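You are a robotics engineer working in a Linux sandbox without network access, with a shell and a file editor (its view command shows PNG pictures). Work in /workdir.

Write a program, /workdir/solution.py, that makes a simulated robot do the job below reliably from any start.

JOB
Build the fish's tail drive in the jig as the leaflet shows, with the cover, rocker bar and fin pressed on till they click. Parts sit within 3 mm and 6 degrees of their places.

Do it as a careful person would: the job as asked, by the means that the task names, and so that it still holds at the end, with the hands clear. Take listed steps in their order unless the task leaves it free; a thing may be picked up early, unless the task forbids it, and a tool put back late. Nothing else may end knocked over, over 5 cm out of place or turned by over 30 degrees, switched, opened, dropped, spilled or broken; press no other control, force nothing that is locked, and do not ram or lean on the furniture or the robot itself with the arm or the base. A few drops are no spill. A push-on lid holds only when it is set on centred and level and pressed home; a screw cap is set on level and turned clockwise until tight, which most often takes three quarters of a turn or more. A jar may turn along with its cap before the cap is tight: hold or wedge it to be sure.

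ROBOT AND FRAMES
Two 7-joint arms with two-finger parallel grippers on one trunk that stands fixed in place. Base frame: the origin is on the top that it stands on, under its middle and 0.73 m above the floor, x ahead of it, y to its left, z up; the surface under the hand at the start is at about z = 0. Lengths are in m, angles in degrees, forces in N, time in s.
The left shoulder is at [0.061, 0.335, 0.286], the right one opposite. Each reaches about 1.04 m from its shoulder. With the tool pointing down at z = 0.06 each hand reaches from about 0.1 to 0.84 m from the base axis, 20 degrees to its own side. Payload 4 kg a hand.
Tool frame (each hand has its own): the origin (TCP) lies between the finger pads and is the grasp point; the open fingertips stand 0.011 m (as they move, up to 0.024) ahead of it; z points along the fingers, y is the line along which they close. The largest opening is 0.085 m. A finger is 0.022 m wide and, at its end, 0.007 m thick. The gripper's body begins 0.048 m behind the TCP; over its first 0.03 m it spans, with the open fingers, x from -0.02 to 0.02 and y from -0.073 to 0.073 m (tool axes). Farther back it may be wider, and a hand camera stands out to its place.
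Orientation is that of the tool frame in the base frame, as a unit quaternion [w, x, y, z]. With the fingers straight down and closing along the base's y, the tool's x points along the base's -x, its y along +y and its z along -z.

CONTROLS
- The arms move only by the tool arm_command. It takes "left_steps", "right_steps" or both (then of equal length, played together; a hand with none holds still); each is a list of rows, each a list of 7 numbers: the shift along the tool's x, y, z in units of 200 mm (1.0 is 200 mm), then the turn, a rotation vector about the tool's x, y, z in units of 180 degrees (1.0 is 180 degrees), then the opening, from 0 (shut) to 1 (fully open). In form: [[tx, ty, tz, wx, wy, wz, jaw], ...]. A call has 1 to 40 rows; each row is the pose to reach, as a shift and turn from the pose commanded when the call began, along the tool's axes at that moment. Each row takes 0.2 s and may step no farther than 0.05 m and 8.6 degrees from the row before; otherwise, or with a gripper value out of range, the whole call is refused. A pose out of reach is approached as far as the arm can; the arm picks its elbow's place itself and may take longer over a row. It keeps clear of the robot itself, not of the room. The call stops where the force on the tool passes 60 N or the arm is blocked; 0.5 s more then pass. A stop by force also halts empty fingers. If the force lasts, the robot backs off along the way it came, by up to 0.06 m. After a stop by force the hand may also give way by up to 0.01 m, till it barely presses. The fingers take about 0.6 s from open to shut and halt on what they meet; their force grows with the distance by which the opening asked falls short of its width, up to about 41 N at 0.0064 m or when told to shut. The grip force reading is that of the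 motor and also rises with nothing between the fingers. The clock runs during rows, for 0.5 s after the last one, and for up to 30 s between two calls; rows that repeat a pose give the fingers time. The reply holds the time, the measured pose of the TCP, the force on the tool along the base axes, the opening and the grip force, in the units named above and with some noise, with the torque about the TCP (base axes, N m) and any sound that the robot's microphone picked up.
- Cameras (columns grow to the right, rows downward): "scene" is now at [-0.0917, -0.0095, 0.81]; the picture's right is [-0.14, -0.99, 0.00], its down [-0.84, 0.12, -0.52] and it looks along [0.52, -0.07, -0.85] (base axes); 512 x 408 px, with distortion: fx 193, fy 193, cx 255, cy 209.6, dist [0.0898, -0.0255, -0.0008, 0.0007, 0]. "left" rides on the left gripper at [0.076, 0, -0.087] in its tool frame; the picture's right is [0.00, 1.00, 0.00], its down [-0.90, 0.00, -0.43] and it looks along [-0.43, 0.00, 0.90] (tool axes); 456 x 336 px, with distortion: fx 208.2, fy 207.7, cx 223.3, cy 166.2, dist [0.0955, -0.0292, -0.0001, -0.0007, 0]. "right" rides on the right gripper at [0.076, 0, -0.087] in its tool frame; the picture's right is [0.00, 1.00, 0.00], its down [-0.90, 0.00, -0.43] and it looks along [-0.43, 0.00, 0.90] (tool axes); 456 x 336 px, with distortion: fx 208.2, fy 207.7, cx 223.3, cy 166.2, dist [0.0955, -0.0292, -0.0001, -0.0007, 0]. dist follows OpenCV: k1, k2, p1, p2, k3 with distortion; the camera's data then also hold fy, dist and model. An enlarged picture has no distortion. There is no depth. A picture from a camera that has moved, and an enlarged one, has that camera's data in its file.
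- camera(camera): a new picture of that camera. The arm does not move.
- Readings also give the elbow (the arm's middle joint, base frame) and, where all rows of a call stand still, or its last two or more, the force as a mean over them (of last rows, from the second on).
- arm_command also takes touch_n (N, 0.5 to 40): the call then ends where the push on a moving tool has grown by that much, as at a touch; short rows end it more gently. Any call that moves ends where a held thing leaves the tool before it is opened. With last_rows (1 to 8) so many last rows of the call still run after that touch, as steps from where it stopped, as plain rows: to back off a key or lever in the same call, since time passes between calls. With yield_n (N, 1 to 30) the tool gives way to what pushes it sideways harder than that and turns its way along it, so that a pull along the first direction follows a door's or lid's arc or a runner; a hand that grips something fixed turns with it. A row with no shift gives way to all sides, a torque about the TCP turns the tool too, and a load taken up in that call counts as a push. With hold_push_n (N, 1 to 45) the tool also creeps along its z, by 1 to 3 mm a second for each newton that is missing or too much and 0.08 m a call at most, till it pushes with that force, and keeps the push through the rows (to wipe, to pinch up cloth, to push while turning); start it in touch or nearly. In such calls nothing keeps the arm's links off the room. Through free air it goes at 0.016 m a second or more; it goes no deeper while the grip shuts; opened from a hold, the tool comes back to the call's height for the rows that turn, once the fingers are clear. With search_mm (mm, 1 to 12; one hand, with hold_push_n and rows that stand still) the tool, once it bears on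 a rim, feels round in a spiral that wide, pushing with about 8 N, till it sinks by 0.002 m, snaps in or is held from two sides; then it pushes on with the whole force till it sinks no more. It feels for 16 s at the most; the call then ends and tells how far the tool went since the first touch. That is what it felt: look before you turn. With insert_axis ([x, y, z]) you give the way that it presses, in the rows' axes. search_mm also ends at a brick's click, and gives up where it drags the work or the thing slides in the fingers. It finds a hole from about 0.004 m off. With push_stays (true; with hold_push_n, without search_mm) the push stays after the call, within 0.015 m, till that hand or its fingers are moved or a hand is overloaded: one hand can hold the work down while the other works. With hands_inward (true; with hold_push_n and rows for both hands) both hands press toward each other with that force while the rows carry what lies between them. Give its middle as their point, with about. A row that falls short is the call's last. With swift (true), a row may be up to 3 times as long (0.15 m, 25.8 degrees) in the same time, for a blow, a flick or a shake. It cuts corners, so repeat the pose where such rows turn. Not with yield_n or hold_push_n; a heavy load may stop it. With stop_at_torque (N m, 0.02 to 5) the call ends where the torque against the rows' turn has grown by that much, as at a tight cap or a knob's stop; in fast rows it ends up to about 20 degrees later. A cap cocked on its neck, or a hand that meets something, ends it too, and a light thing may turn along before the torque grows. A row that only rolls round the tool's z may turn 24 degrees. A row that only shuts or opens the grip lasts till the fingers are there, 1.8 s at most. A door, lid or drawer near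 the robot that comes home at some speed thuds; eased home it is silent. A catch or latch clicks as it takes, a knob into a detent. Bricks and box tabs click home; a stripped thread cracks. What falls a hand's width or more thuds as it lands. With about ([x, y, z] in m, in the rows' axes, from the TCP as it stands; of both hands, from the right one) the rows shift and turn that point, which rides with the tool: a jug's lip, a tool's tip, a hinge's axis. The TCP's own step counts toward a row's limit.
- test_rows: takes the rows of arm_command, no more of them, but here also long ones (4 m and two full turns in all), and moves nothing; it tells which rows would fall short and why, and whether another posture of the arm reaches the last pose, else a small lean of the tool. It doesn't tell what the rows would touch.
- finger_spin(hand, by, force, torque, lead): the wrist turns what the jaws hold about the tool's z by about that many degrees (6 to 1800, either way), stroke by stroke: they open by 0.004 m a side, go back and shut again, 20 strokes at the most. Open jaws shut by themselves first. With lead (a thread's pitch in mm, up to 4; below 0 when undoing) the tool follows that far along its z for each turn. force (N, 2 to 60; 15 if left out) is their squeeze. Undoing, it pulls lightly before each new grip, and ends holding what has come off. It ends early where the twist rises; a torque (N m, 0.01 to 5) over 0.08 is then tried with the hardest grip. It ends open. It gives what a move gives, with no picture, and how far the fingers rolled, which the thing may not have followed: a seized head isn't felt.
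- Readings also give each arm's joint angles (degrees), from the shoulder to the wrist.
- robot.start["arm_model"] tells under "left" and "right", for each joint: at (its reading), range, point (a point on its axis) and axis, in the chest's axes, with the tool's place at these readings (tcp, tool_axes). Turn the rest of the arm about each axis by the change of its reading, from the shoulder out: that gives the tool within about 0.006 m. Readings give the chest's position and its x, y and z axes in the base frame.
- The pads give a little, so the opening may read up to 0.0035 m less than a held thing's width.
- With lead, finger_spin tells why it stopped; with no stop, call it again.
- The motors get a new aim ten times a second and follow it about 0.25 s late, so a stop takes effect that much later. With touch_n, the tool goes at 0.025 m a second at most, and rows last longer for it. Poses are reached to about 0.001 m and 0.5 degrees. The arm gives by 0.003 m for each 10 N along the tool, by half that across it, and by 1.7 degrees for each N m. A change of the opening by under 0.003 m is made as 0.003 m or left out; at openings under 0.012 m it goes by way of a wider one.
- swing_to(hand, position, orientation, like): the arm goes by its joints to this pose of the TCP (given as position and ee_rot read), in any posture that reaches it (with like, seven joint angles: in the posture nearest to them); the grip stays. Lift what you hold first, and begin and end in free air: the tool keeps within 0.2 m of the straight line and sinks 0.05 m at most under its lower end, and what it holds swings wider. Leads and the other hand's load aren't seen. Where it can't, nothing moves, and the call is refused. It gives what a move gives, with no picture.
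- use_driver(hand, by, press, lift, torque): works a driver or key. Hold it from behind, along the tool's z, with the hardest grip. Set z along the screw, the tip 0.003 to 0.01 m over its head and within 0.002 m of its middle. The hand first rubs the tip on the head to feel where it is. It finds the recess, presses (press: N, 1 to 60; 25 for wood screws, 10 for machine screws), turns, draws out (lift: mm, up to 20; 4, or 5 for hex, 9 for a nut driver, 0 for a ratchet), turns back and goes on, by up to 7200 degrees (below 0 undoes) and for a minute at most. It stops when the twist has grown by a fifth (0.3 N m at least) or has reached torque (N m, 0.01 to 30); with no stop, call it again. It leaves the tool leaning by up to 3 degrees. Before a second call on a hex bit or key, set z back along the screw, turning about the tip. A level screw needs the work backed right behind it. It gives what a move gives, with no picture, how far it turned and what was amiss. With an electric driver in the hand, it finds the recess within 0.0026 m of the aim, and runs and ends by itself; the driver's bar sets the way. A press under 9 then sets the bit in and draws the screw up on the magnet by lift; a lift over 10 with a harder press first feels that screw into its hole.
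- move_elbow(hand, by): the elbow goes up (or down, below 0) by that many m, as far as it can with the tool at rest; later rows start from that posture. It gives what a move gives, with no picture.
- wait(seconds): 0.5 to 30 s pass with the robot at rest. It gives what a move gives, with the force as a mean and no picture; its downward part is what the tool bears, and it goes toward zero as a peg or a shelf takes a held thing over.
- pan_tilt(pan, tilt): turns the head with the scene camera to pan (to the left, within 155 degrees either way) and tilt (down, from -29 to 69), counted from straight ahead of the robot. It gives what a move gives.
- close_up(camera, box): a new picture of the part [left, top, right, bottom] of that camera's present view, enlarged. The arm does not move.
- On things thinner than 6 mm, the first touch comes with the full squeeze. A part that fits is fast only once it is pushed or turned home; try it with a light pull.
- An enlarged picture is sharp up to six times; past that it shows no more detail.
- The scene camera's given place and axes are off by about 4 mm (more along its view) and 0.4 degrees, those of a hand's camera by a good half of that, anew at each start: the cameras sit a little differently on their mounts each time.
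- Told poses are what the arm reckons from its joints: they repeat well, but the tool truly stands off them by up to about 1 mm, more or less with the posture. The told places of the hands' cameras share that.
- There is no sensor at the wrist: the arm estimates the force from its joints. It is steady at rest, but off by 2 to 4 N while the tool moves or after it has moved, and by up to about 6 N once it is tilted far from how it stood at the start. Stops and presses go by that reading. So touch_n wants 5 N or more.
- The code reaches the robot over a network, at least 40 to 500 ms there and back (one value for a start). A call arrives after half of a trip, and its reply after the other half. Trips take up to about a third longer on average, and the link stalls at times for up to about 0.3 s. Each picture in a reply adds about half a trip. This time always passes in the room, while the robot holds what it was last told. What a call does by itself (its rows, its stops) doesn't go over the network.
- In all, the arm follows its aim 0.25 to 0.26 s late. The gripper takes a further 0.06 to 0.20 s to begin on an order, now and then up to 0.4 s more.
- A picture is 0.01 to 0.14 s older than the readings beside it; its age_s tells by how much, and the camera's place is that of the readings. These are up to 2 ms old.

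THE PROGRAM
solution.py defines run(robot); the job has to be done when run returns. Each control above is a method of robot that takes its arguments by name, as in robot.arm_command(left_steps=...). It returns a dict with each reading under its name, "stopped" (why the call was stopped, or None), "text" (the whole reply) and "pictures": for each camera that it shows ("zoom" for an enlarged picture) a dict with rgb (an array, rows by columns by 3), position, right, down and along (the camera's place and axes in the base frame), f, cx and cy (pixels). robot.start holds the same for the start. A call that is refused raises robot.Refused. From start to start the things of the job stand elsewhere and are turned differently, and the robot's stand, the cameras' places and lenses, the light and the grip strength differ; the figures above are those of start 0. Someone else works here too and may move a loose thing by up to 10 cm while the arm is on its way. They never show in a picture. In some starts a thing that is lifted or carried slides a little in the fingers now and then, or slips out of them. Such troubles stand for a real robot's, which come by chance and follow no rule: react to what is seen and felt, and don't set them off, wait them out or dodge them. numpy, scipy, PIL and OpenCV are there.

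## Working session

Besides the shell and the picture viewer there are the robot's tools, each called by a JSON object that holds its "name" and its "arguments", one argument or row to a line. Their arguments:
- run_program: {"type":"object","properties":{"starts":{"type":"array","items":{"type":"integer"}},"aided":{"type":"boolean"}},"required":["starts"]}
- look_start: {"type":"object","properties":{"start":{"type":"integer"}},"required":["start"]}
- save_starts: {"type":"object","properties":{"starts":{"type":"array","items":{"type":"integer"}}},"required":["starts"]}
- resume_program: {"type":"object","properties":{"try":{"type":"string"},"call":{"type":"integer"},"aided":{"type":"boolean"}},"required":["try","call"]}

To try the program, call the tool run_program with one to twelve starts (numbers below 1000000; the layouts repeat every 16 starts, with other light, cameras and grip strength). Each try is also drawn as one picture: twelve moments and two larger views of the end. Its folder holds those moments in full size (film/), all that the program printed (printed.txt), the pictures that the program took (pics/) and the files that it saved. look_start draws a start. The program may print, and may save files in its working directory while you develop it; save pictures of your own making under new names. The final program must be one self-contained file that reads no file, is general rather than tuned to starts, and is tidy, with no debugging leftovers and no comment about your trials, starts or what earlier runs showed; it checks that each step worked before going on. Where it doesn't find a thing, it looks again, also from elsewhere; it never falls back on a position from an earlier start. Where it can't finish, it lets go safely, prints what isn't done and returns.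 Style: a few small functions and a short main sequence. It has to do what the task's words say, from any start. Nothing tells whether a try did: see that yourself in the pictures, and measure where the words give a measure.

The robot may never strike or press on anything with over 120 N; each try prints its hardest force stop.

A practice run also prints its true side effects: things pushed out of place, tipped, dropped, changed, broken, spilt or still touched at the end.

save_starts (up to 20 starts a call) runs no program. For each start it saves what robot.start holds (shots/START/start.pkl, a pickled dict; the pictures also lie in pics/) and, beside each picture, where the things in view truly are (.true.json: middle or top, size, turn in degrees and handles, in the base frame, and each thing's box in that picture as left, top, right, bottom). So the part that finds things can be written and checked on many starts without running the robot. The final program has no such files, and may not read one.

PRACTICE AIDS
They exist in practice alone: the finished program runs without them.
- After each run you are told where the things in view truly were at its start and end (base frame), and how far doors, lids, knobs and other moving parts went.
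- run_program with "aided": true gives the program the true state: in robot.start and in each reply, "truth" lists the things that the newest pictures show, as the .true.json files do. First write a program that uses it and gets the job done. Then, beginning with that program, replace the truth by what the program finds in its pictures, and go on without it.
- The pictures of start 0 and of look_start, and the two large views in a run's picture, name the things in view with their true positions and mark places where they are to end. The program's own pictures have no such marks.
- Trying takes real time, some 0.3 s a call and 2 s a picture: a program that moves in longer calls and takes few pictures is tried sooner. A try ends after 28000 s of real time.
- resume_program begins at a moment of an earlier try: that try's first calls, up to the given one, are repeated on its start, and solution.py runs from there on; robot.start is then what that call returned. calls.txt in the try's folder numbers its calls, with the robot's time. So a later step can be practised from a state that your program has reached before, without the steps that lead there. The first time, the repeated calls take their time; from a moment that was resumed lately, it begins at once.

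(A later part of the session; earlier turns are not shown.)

```bash
cd /workdir; wc -l src/*.py; cat build.sh lg.sh; cat src/a_geometry.py src/b_shapes.py
```

```text
  212 src/a_geometry.py
   87 src/b_shapes.py
  273 src/c_vision.py
  173 src/d_search.py
  118 src/e_arm.py
  177 src/f_motion.py
  183 src/g_grasp.py
  262 src/h_bench.py
  186 src/i_job.py
  111 src/z_dev.py
 1782 total
#!/bin/sh
# build.sh [dev]
cd /workdir
if [ "$1" = dev ]; then cat src/[a-y]_*.py src/z_dev.py > solution.py; else cat src/[a-y]_*.py > solution.py; fi
python -c "import runpy; runpy.run_path('solution.py')" && wc -l solution.py
#!/bin/sh
# lg.sh RUN [pattern] : condensed log
grep -v -E "^\[[0-9]+ [0-9]+s\]        update|mount " /workdir/runs/$1/log.txt | sed -E 's/ +/ /g; s/arm_command //; s/stopped in row [0-9]+ \((left|right) hand\): //; s/the (left|right) tool went since the first touch/went/; s/it sank and bears again, or is held from two sides/SANK/; s/shaft gear//; s/ [0-9]+s\]/]/' | cut -c1-${2:-170}
"""Builds the fish's tail drive in the jig, in the order of the leaflet.

Things are found by fitting their known shapes to the pictures. Poses are 4 x 4 matrices in
metres; shapes are written down in millimetres, upright as they stand in the finished drive.
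"""
import collections
import contextlib
import functools
import itertools

import cv2
import numpy as np
from scipy import signal
from scipy.spatial import ConvexHull, cKDTree, distance
from scipy.spatial.transform import Rotation

MM = 0.001
X, Y, Z = np.eye(3)
inverse = np.linalg.inv


# ---------------------------------------------------------------- geometry

def unit(vectors):
    return vectors / (np.linalg.norm(vectors, axis=-1, keepdims=True) + 1e-12)


def dot(first, second):
    return np.sum(first * second, axis=-1)


def make_pose(rotation, position):
    pose = np.eye(4)
    pose[:3, :3], pose[:3, 3] = rotation, position
    return pose


def shift(vector):
    return make_pose(np.eye(3), vector)


def spin(vector, about=np.zeros(3)):
    """The turn by a rotation vector, in radians, about a point."""
    rotation = cv2.Rodrigues(np.asarray(vector, float))[0]
    return make_pose(rotation, about - rotation @ about)


def turn(axis, degrees, about=np.zeros(3)):
    return spin(axis * np.radians(degrees), about)


def apply(pose, points):
    return points @ np.swapaxes(pose[..., :3, :3], -1, -2) + (pose[:3, 3] if pose.ndim == 2 else pose[:, None, :3, 3])


def rotation_vector(pose):
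    return Rotation.from_matrix(pose[..., :3, :3]).as_rotvec()


def angle_between(first, second):
    return np.degrees(np.arctan2(np.linalg.norm(np.cross(first, second), axis=-1), dot(first, second)))


def align(source, target):
    """The shortest turn that takes one direction into another."""
    return spin(unit(np.cross(source, target)) * np.radians(angle_between(source, target)))


def rectangle(length, width, x=0.0, y=0.0, corner=0.0):
    a, b, c = length / 2, width / 2, corner
    half = np.array([(a, c - b), (a, b - c), (a - c, b), (c - a, b)] if c else [(a, -b), (a, b)])
    return np.vstack([half, -half]) + (x, y)


def circle(diameter, x=0.0, y=0.0):
    count = int(np.clip(diameter * 2, 12, 40))
    angles = 2 * np.pi * np.arange(count) / count
    radius = diameter / 2 * (1 + (np.pi / count) ** 2 / 3)
    return radius * np.c_[np.cos(angles), np.sin(angles)] + (x, y)


def along_outline(outline, step):
    """Evenly spaced points round an outline, and the side that each lies on."""
    sides = np.roll(outline, -1, axis=0) - outline
    lengths = np.linalg.norm(sides, axis=1)
    ends = np.cumsum(lengths)
    count = max(int(ends[-1] / step), 8)
    places = (np.arange(count) + 0.5) * ends[-1] / count
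    side = np.searchsorted(ends, places)
    return outline[side] + sides[side] * (1 - (ends[side] - places) / lengths[side])[:, None], side


class Prism:
    """A convex, counter-clockwise outline between two heights.

    shows: "contour" (its outline against what lies behind), "faces" (the rims of both faces), "top" (the rim of
    its upper face), "bright" or "dark" (that rim, with the inner side brighter or darker), or None.
    """

    def __init__(self, outline, low, high, shows="contour", bevel=0.3, teeth=0.0, solid=True, place=np.eye(4)):
        self.outline, self.low, self.high = np.array(outline, float) * MM, low * MM, high * MM
        self.shows, self.bevel, self.teeth, self.solid, self.place = shows, bevel * MM, teeth * MM, solid, place
        sides = unit(np.roll(self.outline, -1, axis=0) - self.outline)
        self.normals = np.c_[sides[:, 1], -sides[:, 0], np.zeros(len(sides))]
        offsets = np.r_[dot(self.normals[:, :2], self.outline), self.high, -self.low]
        self.planes = np.c_[np.vstack([self.normals, Z, -Z]), -offsets] @ inverse(place)

    def edges(self, step):
        """Rows of: point, the two normals that meet there, bevel, tooth depth, mark, shade."""
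        rim, side = along_outline(self.outline, step)
        groups = [(np.c_[rim, np.full(len(rim), self.high)], self.normals[side], Z)]
        if self.shows in ("contour", "faces"):
            groups.append((np.c_[rim, np.full(len(rim), self.low)], self.normals[side], -Z))
        if self.shows == "contour":
            for height in np.arange(self.low + step / 2, self.high, step):
                groups.append((np.c_[self.outline, np.full(len(self.outline), height)],
                               self.normals, np.roll(self.normals, 1, axis=0)))
        traits = [self.bevel, self.teeth, self.shows != "contour", {"bright": 1, "dark": -1}.get(self.shows, 0)]
        rotation = self.place[:3, :3]
        return np.vstack([np.c_[apply(self.place, points), first @ rotation.T,
                                np.broadcast_to(second, first.shape) @ rotation.T, np.tile(traits, (len(points), 1))]
                          for points, first, second in groups])

    def surface(self, step):
        rim = np.vstack([along_outline(self.outline, step)[0], self.outline[:8]])
        heights = np.linspace(self.low, self.high, int((self.high - self.low) / step) + 2)
        axes = [np.arange(a + step / 2, b, step) for a, b in zip(self.outline.min(0), self.outline.max(0))]
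        face = np.stack(np.meshgrid(*axes), -1).reshape(-1, 2)
        face = face[(face @ self.normals[:, :2].T < dot(self.normals[:, :2], self.outline)).all(1)]
        layers = [(rim, height) for height in heights] + [(face, self.low), (face, self.high)]
        return apply(self.place, np.vstack([np.c_[points, np.full(len(points), z)] for points, z in layers]))


def evenly(rows, count):
    return rows[np.linspace(0, len(rows) - 1, count).astype(int)]


def sphere(count):
    heights, angles = 1 - (2 * np.arange(count) + 1) / count, np.arange(count) * np.pi * (3 - 5 ** 0.5)
    return np.c_[np.sqrt(1 - heights ** 2)[:, None] * np.c_[np.cos(angles), np.sin(angles)], heights]


class Shape:
    """A rigid thing made of prisms, with points on its edges and on its surface.

    rests: the turns that take it from upright to each way it can lie on a table.
    fold: how many turns about its upright axis leave it the same.
    twins: turns about its middle that leave it looking nearly the same.
    strokes: (from, to, busy) along its surface: busy is 1 across print or teeth and -1 where it is plain.
    detail: the largest pixel in which those still show.
    """
    SIDES = sphere(300)

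    def __init__(self, name, colour, prisms, step=1.2, rests=(), fold=1, twins=(), strokes=(), detail=0.4):
        self.name, self.colour, self.rests, self.detail = name, colour, np.array([np.eye(4), *rests]), detail * MM
        self.turns = np.array([turn(Z, 360 * count / fold) for count in range(fold)])
        solids = [prism for prism in prisms if prism.solid]
        self.planes = np.vstack([prism.planes for prism in solids])
        self.firsts = np.cumsum([0] + [len(prism.planes) for prism in solids[:-1]])
        self.cloud = np.vstack([prism.surface(1.4 * step * MM) for prism in solids])
        self.hull = self.cloud[ConvexHull(self.cloud).vertices]
        edges = np.vstack([prism.edges(step * MM) for prism in prisms if prism.shows])
        filled = [self.contains(edges[:, :3] + 0.3 * MM * (a * edges[:, 3:6] + b * edges[:, 6:9])) for a, b in ((1, 1), (1, -1), (-1, 1))]
        self.edges = edges[(edges[:, 11] > 0) | filled[0] | ~(filled[1] | filled[2])]  # without the seams between flush prisms
        self.middle = (self.cloud.min(0) + self.cloud.max(0)) / 2
        self.radius = np.linalg.norm(self.cloud - self.middle, axis=1).max()
        self.girth = np.sqrt(np.sort(np.ptp(self.cloud, axis=0))[:2].prod())
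        self.twins = [shift(self.middle) @ twin @ shift(-self.middle) for twin in twins]
        self.strokes = [(apply(turned, np.linspace(start, end, 16) * MM), busy) for start, end, busy in strokes for turned in self.turns]

    def contains(self, points, depth=0.0):
        return (np.maximum.reduceat(points @ self.planes[:, :3].T + self.planes[:, 3], self.firsts, axis=1) < -depth).any(1)

    def bottom(self, poses):
        return (poses[..., 2, :3] @ self.hull.T).min(-1) + poses[..., 2, 3]

    @functools.cache
    def sketch(self, side):
        """Seen from one of the SIDES: 48 contour points and 32 inner ones, as rows like those of the contour."""
        towards = self.SIDES[side]
        eye = self.middle + max(0.3, 4 * self.radius) * towards
        spiral = sphere(1200)[:600]
        disc = self.middle + self.radius * apply(align(Z, towards), unit(spiral * (1, 1, 0)) * np.sqrt(1 - spiral[:, 2:]))
        hits = self.first_hit(eye, disc)
        inner = np.vstack([(eye + (disc - eye) * np.minimum(hits, 9)[:, None])[hits < 9], self.middle])
        contour = self.contour(eye)
        rows = [evenly(contour, 48) if len(contour) else np.zeros((48, 12)), np.pad(evenly(inner, 32), ((0, 0), (0, 9)))]
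        return np.vstack(rows).astype(np.float32)

    def first_hit(self, eye, points):
        """How far along the rays from the eye (0) to the points (1) the shape is met; else infinity."""
        slopes = ((points - eye) @ self.planes[:, :3].T + 1e-12).astype(np.float32)
        crossing = -(self.planes[:, :3] @ eye + self.planes[:, 3]).astype(np.float32) / slopes
        enter = np.maximum.reduceat(np.where(slopes < 0, crossing, -np.inf), self.firsts, axis=1)
        leave = np.minimum.reduceat(np.where(slopes > 0, crossing, np.inf), self.firsts, axis=1)
        return np.where((enter < leave) & (leave > 0), enter, np.inf).min(1)

    def contour(self, eye):
        """The edges seen from the eye, as rows of: point, outward, tangent, tooth depth, shade, outermost."""
        rays = unit(self.edges[:, :3] - eye)
        first, second = dot(rays, self.edges[:, 3:6]), dot(rays, self.edges[:, 6:9])
        shown = np.where(self.edges[:, 11] > 0, second < -0.15, first * second < 0)
        edges, rays = self.edges[shown], rays[shown]
        points, first, second, bevel, mark = edges[:, :3], edges[:, 3:6], edges[:, 6:9], edges[:, 9:10], edges[:, 11:12]
        tangents = unit(np.cross(first, second))
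        outward = unit(np.cross(tangents, rays))
        outward *= np.sign(dot(outward, first + second * (1 - mark)))[:, None]
        hit = self.first_hit(eye, points + 0.15 * MM * np.where(mark > 0, second, outward))
        outermost = np.isinf(self.first_hit(eye, points + 1.5 * MM * outward))
        rounding = bevel * (outward - (first + second) / (1 + dot(first, second))[:, None])
        rows = np.c_[points + rounding * (1 - mark), outward, tangents, edges[:, 10], edges[:, 12], outermost]
        return rows[(hit > 1) & (np.abs(dot(tangents, rays)) < 0.97)]


# ---------------------------------------------------------------- what the things look like

SIGNS = (1, -1)
CORNERS = list(itertools.product(SIGNS, SIGNS))
UPENDED = turn(X, 90)

# Colours are log(red / green) and log(green / blue), counted from grey, with the range of their strength.
HUES = {"wood": (0.17, 0.28, 0.65, 1.4), "sunlit wood": (0.03, 0.24, 0.65, 1.4), "grey": (-0.02, -0.02, -1.5, 1), "charcoal": (-0.02, -0.07, 0.4, 1.2), "slate": (-0.17, -0.14, 0.8, 1.3),
        "red": (0.87, 0.08, 0.4, 2), "yellow": (0.17, 0.88, 0.65, 2), "orange": (0.55, 0.62, 0.75, 2),
        "green": (-0.57, 0.28, 0.4, 2), "blue": (-0.33, -0.45, 0.65, 2.5), "dull blue": (-0.06, -0.25, 0.65, 1.6)}
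Colour = collections.namedtuple("Colour", "hues darkest brightest busy", defaults=(-9, 9, False))  # busy: printed or mirroring
PALE = Colour(("grey", "charcoal", "slate"), -0.5)


def walls(length, width, thickness, low, high, x=0.0, y=0.0, shows=None):
    return [Prism(outline, low, high, shows) for side in SIGNS
            for outline in (rectangle(length, thickness, x, y + side * (width - thickness) / 2),
                            rectangle(thickness, width, x + side * (length - thickness) / 2, y))]


def pocket(outer, inner, low, high):
    return [Prism(outer, low, high, "bright"), Prism(inner, low, high, "dark", solid=False)]


def double_gear(name, colour, diameter, tilts):
    return Shape(name, colour, [Prism(circle(12), 0, 12, teeth=1.6, bevel=0), Prism(circle(diameter), 12, 15.7, "faces", teeth=1.6),
                                Prism(circle(11.8), 15.7, 28), Prism(circle(11.5), 27, 28, "top", solid=False),
                                Prism(circle(4), 27, 28, "dark", solid=False)],
                 rests=[turn(X, tilt) for tilt in (*tilts, 180)], fold=24, twins=[turn(X, 180)],
                 strokes=[((x, -2, z), (x, 2, z), busy) for x, z, busy in ((4.7, 0, 1), (6.1, 3, 1), (4.2, 28, -1), (6.1, 25, -1))])


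def block(name, colour, thickness, height, bevel, strokes):
    return Shape(name, colour, [Prism(rectangle(thickness, 34), 0, height, bevel=bevel)],
                 rests=[turn(Y, 90), turn(X, 90), turn(X, 180)], fold=2, twins=[turn(X, angle) for angle in (90, 180, 270)],
                 strokes=[((thickness / 2, -half, z), (thickness / 2, half, z), busy) for half, z, busy in strokes])


JIG = Shape("jig", PALE, [
    Prism(rectangle(169.4, 99.5), 0, 6, "top"), Prism(rectangle(120, 46), 6, 44, None), Prism(rectangle(163.3, 66), 44, 50, "top"),
    *[Prism(circle(8, 74 * a, 40 * b), 6, 7, "dark") for a, b in CORNERS],
    *[Prism(rectangle(5, 66, 79.2 * a), 50, 55.5, "top") for a in SIGNS],
    *[Prism(rectangle(32, 5, 60.8 * a, 30.5 * b), 50, 55.5, "top") for a, b in CORNERS]], 2.5)
PLATE = Shape("plate", Colour(("slate",), brightest=0.2), [
    Prism(rectangle(210, 110), 0, 8, bevel=1), *walls(19, 39, 2, 8, 15, 0, 28), *walls(13, 39, 2, 8, 15, -60, 28),
    *[Prism(circle(4, x, -28), 8, 22, None) for x in (-62, 0, 62)]], 3)
STAND = Shape("fin stand", Colour(("slate", "grey", "charcoal"), brightest=0), [
    Prism(rectangle(135, 50, -27.3), 0, 6.5, bevel=1), Prism(rectangle(26.5, 13), 6.5, 85.3), Prism(rectangle(57.3, 13.2), 85.3, 92.7),
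    Prism(circle(6, -70), 6.5, 20, None)], 2.5)
LEAFLET = Shape("leaflet", Colour(("grey", "charcoal"), busy=True), [
    Prism([(-96, 0), (-93, 0), (55, 264), (52, 265)], -211, 211, place=turn(Z, 90) @ UPENDED), Prism(rectangle(422, 187, 0, 3.5), 0, 2),
    Prism([(-85, 2), (96, 2), (50, 240)], -180, 180, None, place=turn(Z, 90) @ UPENDED)], 7)

HOUSING = Shape("housing", Colour(("grey", "charcoal"), brightest=-0.25), [
    Prism(rectangle(150.4, 52, corner=3.5), 0, 10, solid=False), Prism(rectangle(142, 43.7, corner=2), 10, 14.7, "dark", solid=False),
    Prism(rectangle(149, 51, corner=3.5), 0, 3, None), *walls(148, 50.5, 3, 0, 9.7), *walls(145.6, 47.3, 1.5, 3, 14.4),
    *pocket(circle(25.4, -23.3), circle(20.2, -23.3), 3, 11.6),
    *pocket(rectangle(19, 38.8, -46.2), rectangle(14.4, 34.3, -46.2), 3, 12.7),
    *pocket(rectangle(12.6, 38.8, -63.6), rectangle(8.2, 34.3, -63.6), 3, 12.7),
    *[Prism(circle(3.6, x), 3, top, "bright") for x, top in ((-2.7, 42.4), (21.5, 32.3), (47.5, 24.3))]], 2,
    [turn(X, 90), turn(X, -90), turn(X, 129), turn(X, -129)], twins=[turn(Z, 180)], detail=1.2,
    strokes=[((-66, y, z), (-12, y, z), busy) for y in (-6, 6) for z, busy in ((13, 1), (0, -1))])
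RED_GEAR = Shape("red shaft gear", Colour(("red",)), [
    Prism(circle(12), 0, 4.5), Prism(circle(41), 4.5, 8, "faces", teeth=1.6), Prism(circle(11.6), 8, 53, bevel=0.8),
    Prism(circle(6.9), 53, 64, bevel=0.8)], rests=[turn(X, 20), turn(X, 107)], fold=24)
YELLOW_GEAR = double_gear("yellow gear", Colour(("yellow",)), 36.4, (45, 133))
WHITE_GEAR = double_gear("white gear", Colour(("grey", "charcoal"), -0.5), 31.8, (51, 127))
MOTOR = Shape("motor", Colour(("grey", "charcoal", "yellow"), brightest=0.5, busy=True), [
    Prism(circle(19.8), 0, 24, bevel=0.6), Prism(circle(19.6), 0, 23.4, "top", solid=False), Prism(circle(9.6), 24, 34, teeth=1.6, bevel=0)],
    rests=[turn(X, 90)], fold=24, twins=[turn(X, 180)])
BATTERY = block("battery", Colour(("blue", "dull blue")), 14, 36, 1.5, [(7, 24.5, 1), (7, 23, 1), (13, 15.5, 1), (12, 11, -1), (12, 29, -1)])
RECEIVER = block("receiver", Colour(("green",)), 8, 34, 1, [(12, 28.5, 1), (12, 21.5, 1), (13, 11, -1), (13, 9.5, -1)])
COVER = Shape("cover", PALE, [
    Prism(rectangle(152, 54, corner=4), 0, 42), Prism(rectangle(152, 54, corner=4), 0, 42, "top", solid=False),
    Prism(circle(20, 47.5), 42, 44, "dark"), Prism(circle(13, 47.5), 42, 44, "bright", solid=False)], 2,
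    [turn(X, 90), turn(X, -90), turn(X, 180)], twins=[turn(axis, 180) for axis in (X, Y, Z)])
ROCKER = Shape("rocker bar", Colour(("grey", "charcoal"), brightest=0.15), [
    Prism(circle(16), 0, 13), Prism(rectangle(58, 16), 13, 20, bevel=0.8),
    *[Prism(circle(3.6, 22 * a), 20, 33, bevel=0.8) for a in SIGNS]], rests=[turn(X, 97), turn(Y, 32)], fold=2)
FIN = Shape("fin", Colour(("orange", "red")), [
    *[Prism(circle(9, 22 * a), 0, 16.5) for a in SIGNS], Prism(rectangle(65.6, 8, 5.3), 16.5, 22), Prism(rectangle(23, 9.4), 22, 50, bevel=1.5),
    *[Prism(outline, -1, 1, place=UPENDED) for outline in (
        [(-27.5, 21), (38, 16.5), (42, 57.5), (-27.5, 31.5)], [(38, 16.5), (51.4, -6.7), (107, 28.2), (95, 93.5), (42, 57.5)],
        [(95, 93.5), (107, 28.2), (139, 124.5)], [(51.4, -6.7), (139.5, -80.2), (107, 28.2)])]], 2, [turn(X, 88), turn(X, -88)])
LOOSE = [FIN, RED_GEAR, YELLOW_GEAR, BATTERY, RECEIVER, HOUSING, COVER, WHITE_GEAR, ROCKER, MOTOR]  # the easiest to see first
```

```bash
cd /workdir && cat src/c_vision.py src/d_search.py
```

```text
# ---------------------------------------------------------------- pictures

COARSE = 4


@functools.cache
def hue_table(hues):
    """Over a grid of colours: the chance that a colour is one of these hues and none of the others."""
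    grid = np.stack(np.meshgrid(*[np.linspace(-1.28, 1.27, 256)] * 2), -1)
    chances = {}
    for name, (*hue, weakest, strongest) in HUES.items():
        nearest = np.clip(grid @ hue / np.dot(hue, hue), weakest, strongest)[..., None] * hue
        chances[name] = np.exp(-np.linalg.norm(grid - nearest, axis=-1) / 0.025)
    return (sum(chances[name] for name in hues) / sum(chances.values())).astype(np.float32)


def sample(image, pixels, blend=cv2.INTER_LINEAR):
    return cv2.remap(image, pixels.astype(np.float32), None, blend, borderMode=cv2.BORDER_REPLICATE)


def told_pose(picture):
    axes = np.stack([picture[name] for name in ("right", "down", "along")], axis=1)
    return make_pose(Rotation.from_matrix(axes).as_matrix(), picture["position"])


class Camera:
    """A camera's lens, and what is learnt about it: how it sits on its mount, and the tone of the table in it."""

    def __init__(self, name, picture):
        self.name, self.mount, self.wood = name, np.eye(4), None
        self.f, self.centre, self.size = picture["f"], np.array([picture["cx"], picture["cy"]]), np.array(picture["rgb"].shape[1::-1])

    def box(self, direction, half_height):
        """The part of the picture round a direction; both are given as tangents from the camera's axis."""
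        half = np.clip(half_height * self.f / self.size[1], 1 / 12, 1 / 2) * self.size
        middle = np.clip(self.centre + self.f * direction * (1 + 0.08 * min(dot(direction, direction), 1)), half, self.size - half)
        return np.r_[middle - half, middle + half].astype(int).tolist()

    def table_tone(self, tones):
        tones = tones[::5, ::5].reshape(-1, 3)
        known = self.wood is not None
        wood = self.wood if known else np.array([5.05, 0.19, 0.25])
        for reach in (0.08, 0.08) if known else (0.15, 0.1, 0.07, 0.07):
            alike = tones[(np.linalg.norm(tones[:, 1:] - wood[1:], axis=1) < reach) & (tones[:, 0] > 4.3)]
            wood = np.median(np.vstack([alike, np.tile(wood, (len(tones) // 20, 1))]), axis=0)
        self.wood = self.wood if known else wood
        return wood


def stitch(wide, tiles):
    """One large picture out of a wide one and enlarged parts of it, evened out in exposure."""
    f, centre, size = 800, (840, 520), (1680, 984)

    def warp(picture, image):
        scale = f / picture["f"]
        move = np.c_[scale * np.eye(2), centre - scale * np.array([picture["cx"], picture["cy"]])]
        return cv2.warpAffine(image.astype(np.float32), move, size)

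    rough = warp(wide, wide["rgb"])
    rgb = rough.copy()
    for tile in tiles:
        covered = warp(tile, np.ones(tile["rgb"].shape[:2])) > 0.999
        sharp = warp(tile, tile["rgb"])[covered]
        rgb[covered] = sharp * rough[covered].mean(0) / sharp.mean(0)
    return dict(wide, rgb=rgb, f=f, cx=centre[0], cy=centre[1])


class View:
    """An undistorted picture. Its tones are log brightness, counted from the table's, and the two colour ratios."""

    def __init__(self, picture, camera, robot_balls):
        self.told, self.camera = told_pose(picture), camera
        self.f, self.centre = picture["f"], np.array([picture["cx"], picture["cy"]])
        blurred = cv2.GaussianBlur(picture["rgb"].astype(np.float32), (0, 0), 0.7)
        tones = np.log(blurred + 15) @ np.float32([[1 / 3, 1, 0], [1 / 3, -1, 1], [1 / 3, 0, -1]])
        self.tones = tones - np.float32(camera.table_tone(tones) - (0, *HUES["wood"][:2]))
        self.tones[..., 1:] *= np.clip((230 - blurred.min(2, keepdims=True)) / 30, 0, 1)  # burnt-out white has no colour
        self.size = np.array(tones.shape[1::-1])
        self.grid = np.stack(np.meshgrid(*[np.arange(COARSE / 2 - 0.5, length, COARSE) for length in self.size]), -1)
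        self.robot_depth, self.depths, self.gates = self.ball_depth(*robot_balls), {}, {}

    @property
    def pose(self):
        return self.told @ self.camera.mount

    @property
    def eye(self):
        return self.pose[:3, 3]

    def rays(self, pixels):
        """Directions in the base frame, one unit long along the camera's axis."""
        return np.insert((pixels - self.centre) / self.f, 2, 1, axis=-1) @ self.pose[:3, :3].T

    def project(self, points):
        """Pixels and depths."""
        pose = self.pose.astype(points.dtype)
        local = (points - pose[:3, 3]) @ pose[:3, :3]
        depths = np.maximum(local[..., 2:], 1e-3)
        return local[..., :2] / depths * self.f + self.centre.astype(points.dtype), depths[..., 0]

    def pixel_size(self, point):
        return self.project(point)[1] / self.f

    def ball_depth(self, centres, radii):
        depth = np.full(self.grid.shape[:2], 9, np.float32)
        rays, towards = self.rays(self.grid), centres - self.eye
        lengths = np.linalg.norm(rays, axis=-1)
        directions = (rays / lengths[..., None]).astype(np.float32)
        for centre, radius in zip(towards, radii):
            tangent = dot(centre, centre) - radius ** 2
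            if tangent > 0.015 ** 2:
                along = directions @ centre.astype(np.float32)
                met = along > np.sqrt(tangent)
                depth[met] = np.minimum(depth[met], (along[met] - np.sqrt(np.abs(along[met] ** 2 - tangent))) / lengths[met])
        return depth

    def depth(self, shape, pose):
        key = shape, pose.tobytes()
        if key not in self.depths:
            rays, back = self.rays(self.grid), inverse(pose)
            near = np.linalg.norm(np.cross(unit(rays), apply(pose, shape.middle) - self.eye), axis=-1) < shape.radius
            self.depths[key] = np.full(near.shape, 9, np.float32)
            self.depths[key][near] = np.clip(shape.first_hit(apply(back, self.eye), apply(back, self.eye + rays[near])), 0, 9)
        return self.depths[key]

    def gate(self, colour):
        """How well each pixel matches a colour, from 0 to 1."""
        if colour not in self.gates:
            light = self.tones[..., 0]
            lit = np.clip(np.minimum(light - colour.darkest, colour.brightest - light) / 0.4 + 0.5, 0, 1)
            self.gates[colour] = sample(hue_table(colour.hues), self.tones[..., 1:] * 100 + 128) * lit
            if colour.busy:
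                width = 1.4 * MM * self.f * max(-self.pose[2, 2], 0.3) / self.eye[2]
                spread = cv2.GaussianBlur(np.abs(light - cv2.GaussianBlur(light, (0, 0), width)), (0, 0), width)
                self.gates[colour] = np.maximum(self.gates[colour], np.clip(spread / 0.02 - 0.7, 0, 1))
        return self.gates[colour]


class Sight:
    """A view as it bears on one shape: what the other things hide, and which pixels speak for the shape."""

    def __init__(self, view, shape, things):
        self.view, self.shape = view, shape
        self.others = {other: pose for other, pose in things.items() if other is not shape}
        layers = [(view.depth(other, pose), view.gate(other.colour)) for other, pose in self.others.items()]
        self.nearest, explained = np.full_like(view.robot_depth, 9), 0
        for depth, gate in [(view.robot_depth, 1), *layers]:
            if depth.min() < 9:
                depth = cv2.erode(depth, np.ones((3, 3)))
                self.nearest = np.minimum(self.nearest, depth)
                explained = np.maximum(explained, gate * cv2.resize(np.float32(depth < 9), tuple(view.size)))
        gate = view.gate(shape.colour)
        self.pyramid = [np.dstack([view.tones, gate * (2 - explained) - 1]).astype(np.float32)]

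    def at(self, pixels, blur):
        """Tones and evidence (-1 to 1) at rows of pixels, blurred by about so many pixels."""
        level = int(np.clip(np.log2(blur) + 0.5, 0, 5))
        while level >= len(self.pyramid):
            self.pyramid.append(cv2.pyrDown(self.pyramid[-1]))
        return sample(self.pyramid[level], pixels / 2 ** level)

    def shows(self, pixels, depths):
        nearest = sample(self.nearest, (pixels + 0.5) / COARSE - 0.5, cv2.INTER_NEAREST)
        inside = (pixels[..., 0] > 1) & (pixels[..., 1] > 1) & (pixels[..., 0] < self.view.size[0] - 2) & (pixels[..., 1] < self.view.size[1] - 2)
        return inside & (nearest > depths * (1 - 1.5 * COARSE / self.view.f) - 2 * MM)

    def likeness(self, poses, scale):
        """For many poses at once: how well colour and edges match at that scale, and how much is in sight."""
        shape, view = self.shape, self.view
        eyes = dot(np.swapaxes(poses[:, :3, :3], 1, 2), (view.eye - poses[:, :3, 3])[:, None]) - shape.middle
        sides, which = np.unique(np.argmax(eyes @ shape.SIDES.T, axis=1), return_inverse=True)
        rows, poses = np.array([shape.sketch(side) for side in sides])[which], poses.astype(np.float32)
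        pixel = np.median(view.pixel_size(poses[:, :3, 3]))
        scale = float(max(scale, 1.3 * pixel))
        points, outward = apply(poses, rows[..., :3]), scale * rows[:, :48, 3:6] @ np.swapaxes(poses[:, :3, :3], 1, 2)
        pixels, depths = view.project(points)
        seen, across = self.shows(pixels, depths), view.project(points[:, :48] + outward)[0] - pixels[:, :48]
        body, inner, outer = (self.at(places, 0.6 * scale / pixel) for places in
                              (pixels[:, 48:], pixels[:, :48] - across, pixels[:, :48] + across))
        change, shade, outermost = inner - outer, rows[:, :48, 10], rows[:, :48, 11]
        strength = np.where(shade == 0, dot(change[..., :3], change[..., :3]), np.maximum(shade * change[..., 0], 0) ** 2)
        weights = np.maximum(outermost, min(1.2 * MM / scale, 1) ** 2)  # fine inner edges are lost at a coarse scale
        edges = (seen[:, :48] * weights * (strength / (strength + 0.15 ** 2) - 0.3)).sum(1) / weights.sum(1)
        contrast = (seen[:, :48] * outermost * change[..., 3]).sum(1) / (2 * outermost.sum(1) + 1)
        return 0.25 * (seen[:, 48:] * body[..., 3]).mean(1) + 0.4 * contrast + 0.5 * edges, seen.mean(1)


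# ---------------------------------------------------------------- fitting shapes to pictures

VIEW_SPREAD = (0.7, 0.7, 0.7, 0.3, 0.3, 0.3)  # how far a single picture may be off, in mm and degrees
MOUNT_SPREAD = (2.5, 2.5, 5, 0.25, 0.25, 0.25)


def placed_contour(shape, pose, eye):
    rows = shape.contour(apply(inverse(pose), eye))
    rows[:, :3] = apply(pose, rows[:, :3])
    rows[:, 3:6], rows[:, 6:9] = rows[:, 3:6] @ pose[:3, :3].T, rows[:, 6:9] @ pose[:3, :3].T
    return rows


def find_edges(sight, rows, reach):
    """For each contour point: how far outward the picture's edge lies, how clear it is, and the step of the search."""
    pixel = sight.view.pixel_size(rows[:, :3].mean(0))
    step = max(reach / 8, 0.6 * pixel)
    steps = np.maximum(step, rows[:, 9] / 3.5)[:, None]
    across = np.arange(-10, 11) * steps
    lengthwise = np.linspace(-1, 1, 5) * np.maximum(2 * steps, 0.9 * MM)
    samples = (rows[:, None, None, :3] + across[:, :, None, None] * rows[:, None, None, 3:6]
               + lengthwise[:, None, :, None] * rows[:, None, None, 6:9])
    profile = sight.at(sight.view.project(samples.reshape(len(rows), -1, 3))[0], step / pixel).reshape(len(rows), 21, 5, 4).mean(2)
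    change, shade, outermost = profile[:, 3:] - profile[:, :-3], rows[:, 10:11], rows[:, 11:12]
    strength = np.where(shade == 0, np.linalg.norm(change[..., :3], axis=2), np.maximum(-shade * change[..., 0], 0))
    places = np.arange(1, 17) - 8.5
    peaks = (strength[:, 1:-1] >= strength[:, :-2]) & (strength[:, 1:-1] > strength[:, 2:])
    leaving = 1 + 0.4 * outermost * (profile[:, :-5, 3] - profile[:, 5:, 3])
    best = np.argmax(peaks * np.sqrt(strength[:, 1:-1]) * leaving * np.exp(-(places / 6) ** 2), axis=1)
    index = np.arange(len(rows))
    before, top, after = (strength[index, best + k] for k in range(3))
    offsets = places[best] + np.clip((after - before) / (4 * top - 2 * before - 2 * after + 1e-6), -1, 1)
    return offsets * steps[:, 0], peaks[index, best] * top ** 2 / (top ** 2 + 0.07 ** 2), steps[:, 0]


def edge_equations(sight, pose, reach):
    """The visible contour, its offsets from the picture's edges, the weights of those, and how well each agrees."""
    rows = placed_contour(sight.shape, pose, sight.view.eye)
    rows = rows[sight.shows(*sight.view.project(rows[None, :, :3]))[0]] if len(rows) else rows
    if len(rows) < 5:
        return rows[:0], np.zeros(0), np.zeros(0), np.zeros(0)
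    offsets, clearness, steps = find_edges(sight, rows, reach)
    agreement = clearness / (1 + (offsets / (1.5 * steps)) ** 2)
    trust = np.where(rows[:, 2] < 3 * MM, 0.2, 1)  # at the table, a thing's edge merges with its shadow
    return rows, offsets, trust * agreement / (steps + 0.1 * MM) ** 2, agreement


def twist_slopes(rows, pivot, axes):
    """How far each contour point moves outward with shifts along the axes and turns about them."""
    return np.c_[rows[:, 3:6] @ axes, np.cross(rows[:, :3] - pivot, rows[:, 3:6]) @ axes]


def fit(sights, pose, spread, reaches=(2, 2, 1, 1, 0.5, 0.5), axes=np.eye(3), cameras=()):
    """Moves a shape onto the pictures' edges, and learns how the given cameras sit on their mounts.

    spread: how far it may be off, in mm along and in degrees about the given axes.
    Returns its pose, its pose as each picture has it, and the share of its contour that is seen there.
    """
    def displaced(move):
        return shift(axes @ move[:3]) @ spin(axes @ move[3:], middle) @ pose

    spreads = np.array([spread, *[VIEW_SPREAD] * len(sights), *[MOUNT_SPREAD] * len(cameras)]) * np.repeat([MM, np.pi / 180], 3)
    shape, moved, agreements = sights[0].shape, np.zeros(spreads.shape), []
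    middle, scatter = apply(pose, shape.middle), np.diag(spreads.ravel() ** 2)
    for index, sight in enumerate(sights, 1):  # the size of a small thing in a picture says little about its distance
        ray = (middle - sight.view.eye) @ axes * 0.5 * MM / shape.radius
        scatter[6 * index:6 * index + 3, 6 * index:6 * index + 3] += np.outer(ray, ray)
    stiffness = inverse(scatter)
    for reach in reaches:
        normal, pull, agreements = stiffness.copy(), -stiffness @ moved.ravel(), []
        for index, sight in enumerate(sights, 1):
            rows, offsets, weights, agreement = edge_equations(sight, displaced(moved[0] + moved[index]), reach * MM)
            slopes, view = np.zeros((len(rows), *moved.shape)), sight.view
            slopes[:, 0] = slopes[:, index] = twist_slopes(rows, middle + axes @ moved[0, :3], axes)
            if view.camera in cameras:
                slopes[:, -1 - cameras.index(view.camera)] = -twist_slopes(rows, view.eye, view.pose[:3, :3])
            slopes = slopes.reshape(len(rows), moved.size)
            normal += slopes.T @ (slopes * weights[:, None])
            pull += slopes.T @ (offsets * weights)
            agreements.extend(agreement)
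        moved += np.linalg.solve(normal, pull).reshape(moved.shape)
        for camera, move in zip(cameras, moved[::-1]):
            camera.mount = shift(move[:3]) @ spin(move[3:])
    return displaced(moved[0]), [displaced(moved[0] + move) for move in moved[1:1 + len(sights)]], sum(agreements) / (len(agreements) + 10)


# ---------------------------------------------------------------- searching

RANDOM = np.random.default_rng(0)
FLAT = (5, 5, 0.3, 0.05, 0.05, 10)
FREE = (5, 5, 5, 10, 10, 10)
PLATE_TOP, HIGHEST = 8 * MM, 0.14
Find = collections.namedtuple("Find", "pose score agreement")


def likeness(sights, poses, scale):
    """The likeness of each pose over all sights. The poses may also be given for each sight apart."""
    poses = np.broadcast_to(poses, (len(sights), *poses.shape[-3:]))
    scores, shares = np.sum([sight.likeness(seen, scale) for sight, seen in zip(sights, poses)], axis=0)
    return scores / np.maximum(shares, 0.75 * len(sights)) * np.minimum(shares / 0.5, 1)


def spots(sight, allowed, count):
    """Where blobs of the shape's colour and size lie: points on the table or on the things behind them."""
    view = sight.view
    rays = view.rays(view.grid)
    depths = np.minimum(view.eye[2] / np.maximum(-rays[..., 2], 0.05), np.where(sight.nearest < view.robot_depth, sight.nearest, 9))
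    points = view.eye + rays * depths[..., None]
    inside = allowed(points) & (view.robot_depth > depths) & (points[..., 2] < HIGHEST)
    if not inside.any():
        return []
    blur = 0.3 * sight.shape.girth * view.f / np.median(depths[inside])
    evidence = np.maximum(sight.at(view.grid, COARSE / 2)[..., 3] + 0.5, 0)
    near, far = (cv2.GaussianBlur(evidence, (0, 0), width * blur / COARSE) for width in (1, 2.5))
    blobs = (near - 0.8 * far) * inside
    peaks = np.argwhere((blobs > 0.02) & (blobs == cv2.dilate(blobs, np.ones((int(2 * blur / COARSE) * 2 + 1,) * 2))))
    return [(points[row, column], rays[row, column]) for row, column in peaks[np.argsort(-blobs[tuple(peaks.T)])][:count]]


def turned(rotations, vectors):
    return Rotation.from_rotvec(vectors).as_matrix() @ rotations


def rested(shape, rotations, middles, floors):
    """Poses with the shape's middle over the given places and its lowest point at the given heights."""
    poses = np.tile(np.eye(4), (len(rotations), 1, 1))
    poses[:, :3, :3], poses[:, :3, 3] = rotations, middles - rotations @ shape.middle
    poses[:, 2, 3] += floors - shape.bottom(poses)
    return poses


def guesses(shape, point, ray, count, tilted):
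    """Poses, resting or also tilted, in which the shape lies on the ray to a point and as low as that point or the table."""
    rotations = turned(shape.rests[RANDOM.integers(len(shape.rests), size=count), :3, :3], RANDOM.uniform(0, 2 * np.pi, (count, 1)) * Z)
    if tilted:
        rotations[::2] = turned(rotations[::2], RANDOM.normal(size=(len(rotations[::2]), 3)) * 0.5)
    floors = point[2] * RANDOM.choice([0, 1, 1, RANDOM.random()], count)
    heights = apply(rested(shape, rotations, np.zeros(3), floors), shape.middle[None])[:, 0, 2]
    middles = point + ray * ((heights - point[2]) / ray[2])[:, None] + RANDOM.normal(size=(count, 3)) * shape.radius / 5
    return rested(shape, rotations, middles, floors)


def ranked(shape, poses, scores):
    """The best poses first, but so that those of one kind do not crowd out the others."""
    order = np.argsort(-scores)[:800]
    traits = np.c_[apply(poses[order], shape.middle[None])[:, 0] / shape.radius, poses[order, :3, 2]]
    rivals = np.tril(distance.cdist(traits, traits) < 0.5, -1).sum(1)
    return poses[order[np.argsort(0.025 * rivals - scores[order])]]


def climb(sights, poses, allowed, tilted):
    """Lets the best of the poses wander in ever smaller steps towards a better likeness."""
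    def rate(poses, scale):
        return likeness(sights, poses, scale * shape.girth) - 1 + allowed(apply(poses, shape.middle[None])[:, 0])

    shape = sights[0].shape
    poses = ranked(shape, poses, rate(poses, 0.15))
    for count, step in zip((110, 80, 60, 44, 32, 24, 18, 14, 12), np.geomspace(0.17, 0.02, 9)):
        parents = np.repeat(poses[:count], 24, axis=0)
        noise = RANDOM.normal(size=(len(parents), 6)) * RANDOM.choice([0.3, 1], (len(parents), 1)) * step
        noise[::24] = 0
        noise[:, 2:5] *= tilted * RANDOM.integers(2, size=(len(parents), 1))
        middles = apply(parents, shape.middle[None])[:, 0] + noise[:, :3] * np.sqrt(shape.girth * shape.radius)
        floors = np.maximum(shape.bottom(parents) + noise[:, 2] * shape.girth, 0)
        children = rested(shape, turned(parents[:, :3, :3], 2 * noise[:, 3:]), middles, floors)
        scores = rate(children, 0.8 * step).reshape(-1, 24)
        poses = ranked(shape, children[24 * np.arange(len(scores)) + scores.argmax(1)], scores.max(1))
    return poses


def markings(sights, pose):
    """How well the print and the teeth lie where they should, from -0.5 to 0.5."""
    shape, votes = sights[0].shape, []
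    for sight, (stroke, busy) in itertools.product(sights, shape.strokes):
        pixels, depths = sight.view.project(apply(pose, stroke)[None])
        eye = apply(inverse(pose), sight.view.eye)
        if depths.max() < shape.detail * sight.view.f and sight.shows(pixels, depths).all() and shape.first_hit(eye, stroke[[0, -1]] + MM * unit(eye - stroke[0])).min() > 1:
            variance = signal.detrend(sight.at(pixels, 1)[0, :, :3], axis=0).var(0).sum()
            votes.append(busy * (variance / (variance + 0.035 ** 2) - 0.5))
    return sum(votes) / (len(votes) + 2)


def overlap(sight, pose):
    """The share of the shape's surface that lies well inside the table or other things."""
    points = apply(pose, evenly(sight.shape.cloud, 100))
    inside = [other.contains(apply(inverse(place), points), 2 * MM) for other, place in sight.others.items()]
    return np.any([points[:, 2] < -2 * MM, *inside], axis=0).mean()


def judge(sights, pose, spread, axes=np.eye(3)):
    pose, seen, agreement = fit(sights, pose, spread, axes=axes)
    shape = sights[0].shape
    score = likeness(sights, np.array(seen)[:, None], 0.05 * shape.girth)[0] + (agreement + markings(sights, pose)) / 2 - overlap(sights[0], pose)
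    return Find(pose, score - 0.05 * (shape.bottom(pose) > PLATE_TOP + 2 * MM), agreement)


def polish(sights, pose, spread):
    """Judges the best fit from a few nearby starts, as rims that run side by side are easily mistaken for each other."""
    starts = [pose, *[shift(2 * MM * turn(Z, angle)[:3, 0]) @ pose for angle in range(0, 360, 60)]]
    return judge(sights, max((fit(sights, start, spread) for start in starts), key=lambda result: result[2])[0], spread)


def levelled(shape, pose):
    """The pose, with a round shape turned about its own axis till its x axis is level."""
    return pose @ turn(Z, -np.degrees(np.arctan2(pose[2, 0], pose[2, 1]))) if len(shape.turns) > 2 else pose


def nearest_rest(shape, pose):
    """The nearest pose in which the shape lies flat, on the table or the plate if it is close to either."""
    pose = levelled(shape, pose)
    ups = (shape.rests[:, None] @ shape.turns)[..., 2, :3].reshape(-1, 3) @ pose[:3, :3].T
    rotation, floor = (align(ups[np.argmax(ups[:, 2])], Z) @ pose)[:3, :3], max(shape.bottom(pose), 0)
    floor = min((0, PLATE_TOP, floor + 4 * MM), key=lambda height: abs(height - floor))
    return rested(shape, rotation[None], apply(pose, shape.middle), floor if floor <= PLATE_TOP else floor - 4 * MM)[0]


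def best_of(finds):
    return max(finds, key=lambda find: find.score, default=None)


def favoured(find):
    return find._replace(score=find.score + 0.06)


def search(shape, views, things, allowed, hints=()):
    """The pose that best matches the views, among the hints and the places allowed; None if there is none.

    With one view the shape is taken to lie flat; with more it may also lean or be raised.
    """
    sights, tilted = [Sight(view, shape, things) for view in views], len(views) > 1
    finds = [favoured(judge(sights, hint, FLAT)) for hint in hints]
    found = [spot for sight in sights for spot in spots(sight, allowed, 10 // len(views) + 1)]
    if found:
        poses = np.concatenate([guesses(shape, *spot, 6000 // len(found), tilted) for spot in found])
        poses = [*climb(sights, poses, allowed, tilted)[:7], *hints]
        finds += [judge(sights, pose, FREE if tilted else FLAT) for pose in poses]
    best = best_of(finds)
    if not tilted or best is None or best.score < 0.3:
        return best
    best = best_of([best, *[judge(sights, best.pose @ twin, FREE) for twin in shape.twins]])
    free = polish(sights, best.pose, FREE)
    return best_of([free, favoured(polish(sights, nearest_rest(shape, free.pose), FLAT))])


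def search_in_fingers(sights, tool, expected):
    """The pose of a held shape, which may have slid or pivoted between the fingers, and whether it is as expected."""
    poses = expected[None]
    for scale, count in ((7, 2000), (3.5, 60), (2, 60), (1, 60)):
        moves = RANDOM.normal(size=(len(poses) * count, 3)) * (scale * MM, 0.035 * scale, scale * MM)
        slides = np.tile(np.eye(4), (len(moves), 1, 1))
        slides[:, :3, :3], slides[:, :3, 3] = turned(np.eye(3), moves * Y), moves * (1, 0, 1)
        poses = tool @ slides @ inverse(tool) @ np.repeat(poses, count, axis=0)
        poses = poses[np.argsort(-likeness(sights, poses, 0.5 * scale * MM))[:20]]
    steady = judge(sights, expected, (0.2, 0.05, 0.1, 0.05, 0.2, 0.05), tool[:3, :3])
    slid = best_of(judge(sights, pose, (3, 0.2, 3, 0.3, 5, 0.3), tool[:3, :3]) for pose in (expected, *poses[:10:3]))
    change = np.linalg.norm(apply(slid.pose, sights[0].shape.hull) - apply(expected, sights[0].shape.hull), axis=1).mean()
    return (slid.pose, False) if slid.score > steady.score + 0.08 and change > 2 * MM else (steady.pose, True)
```

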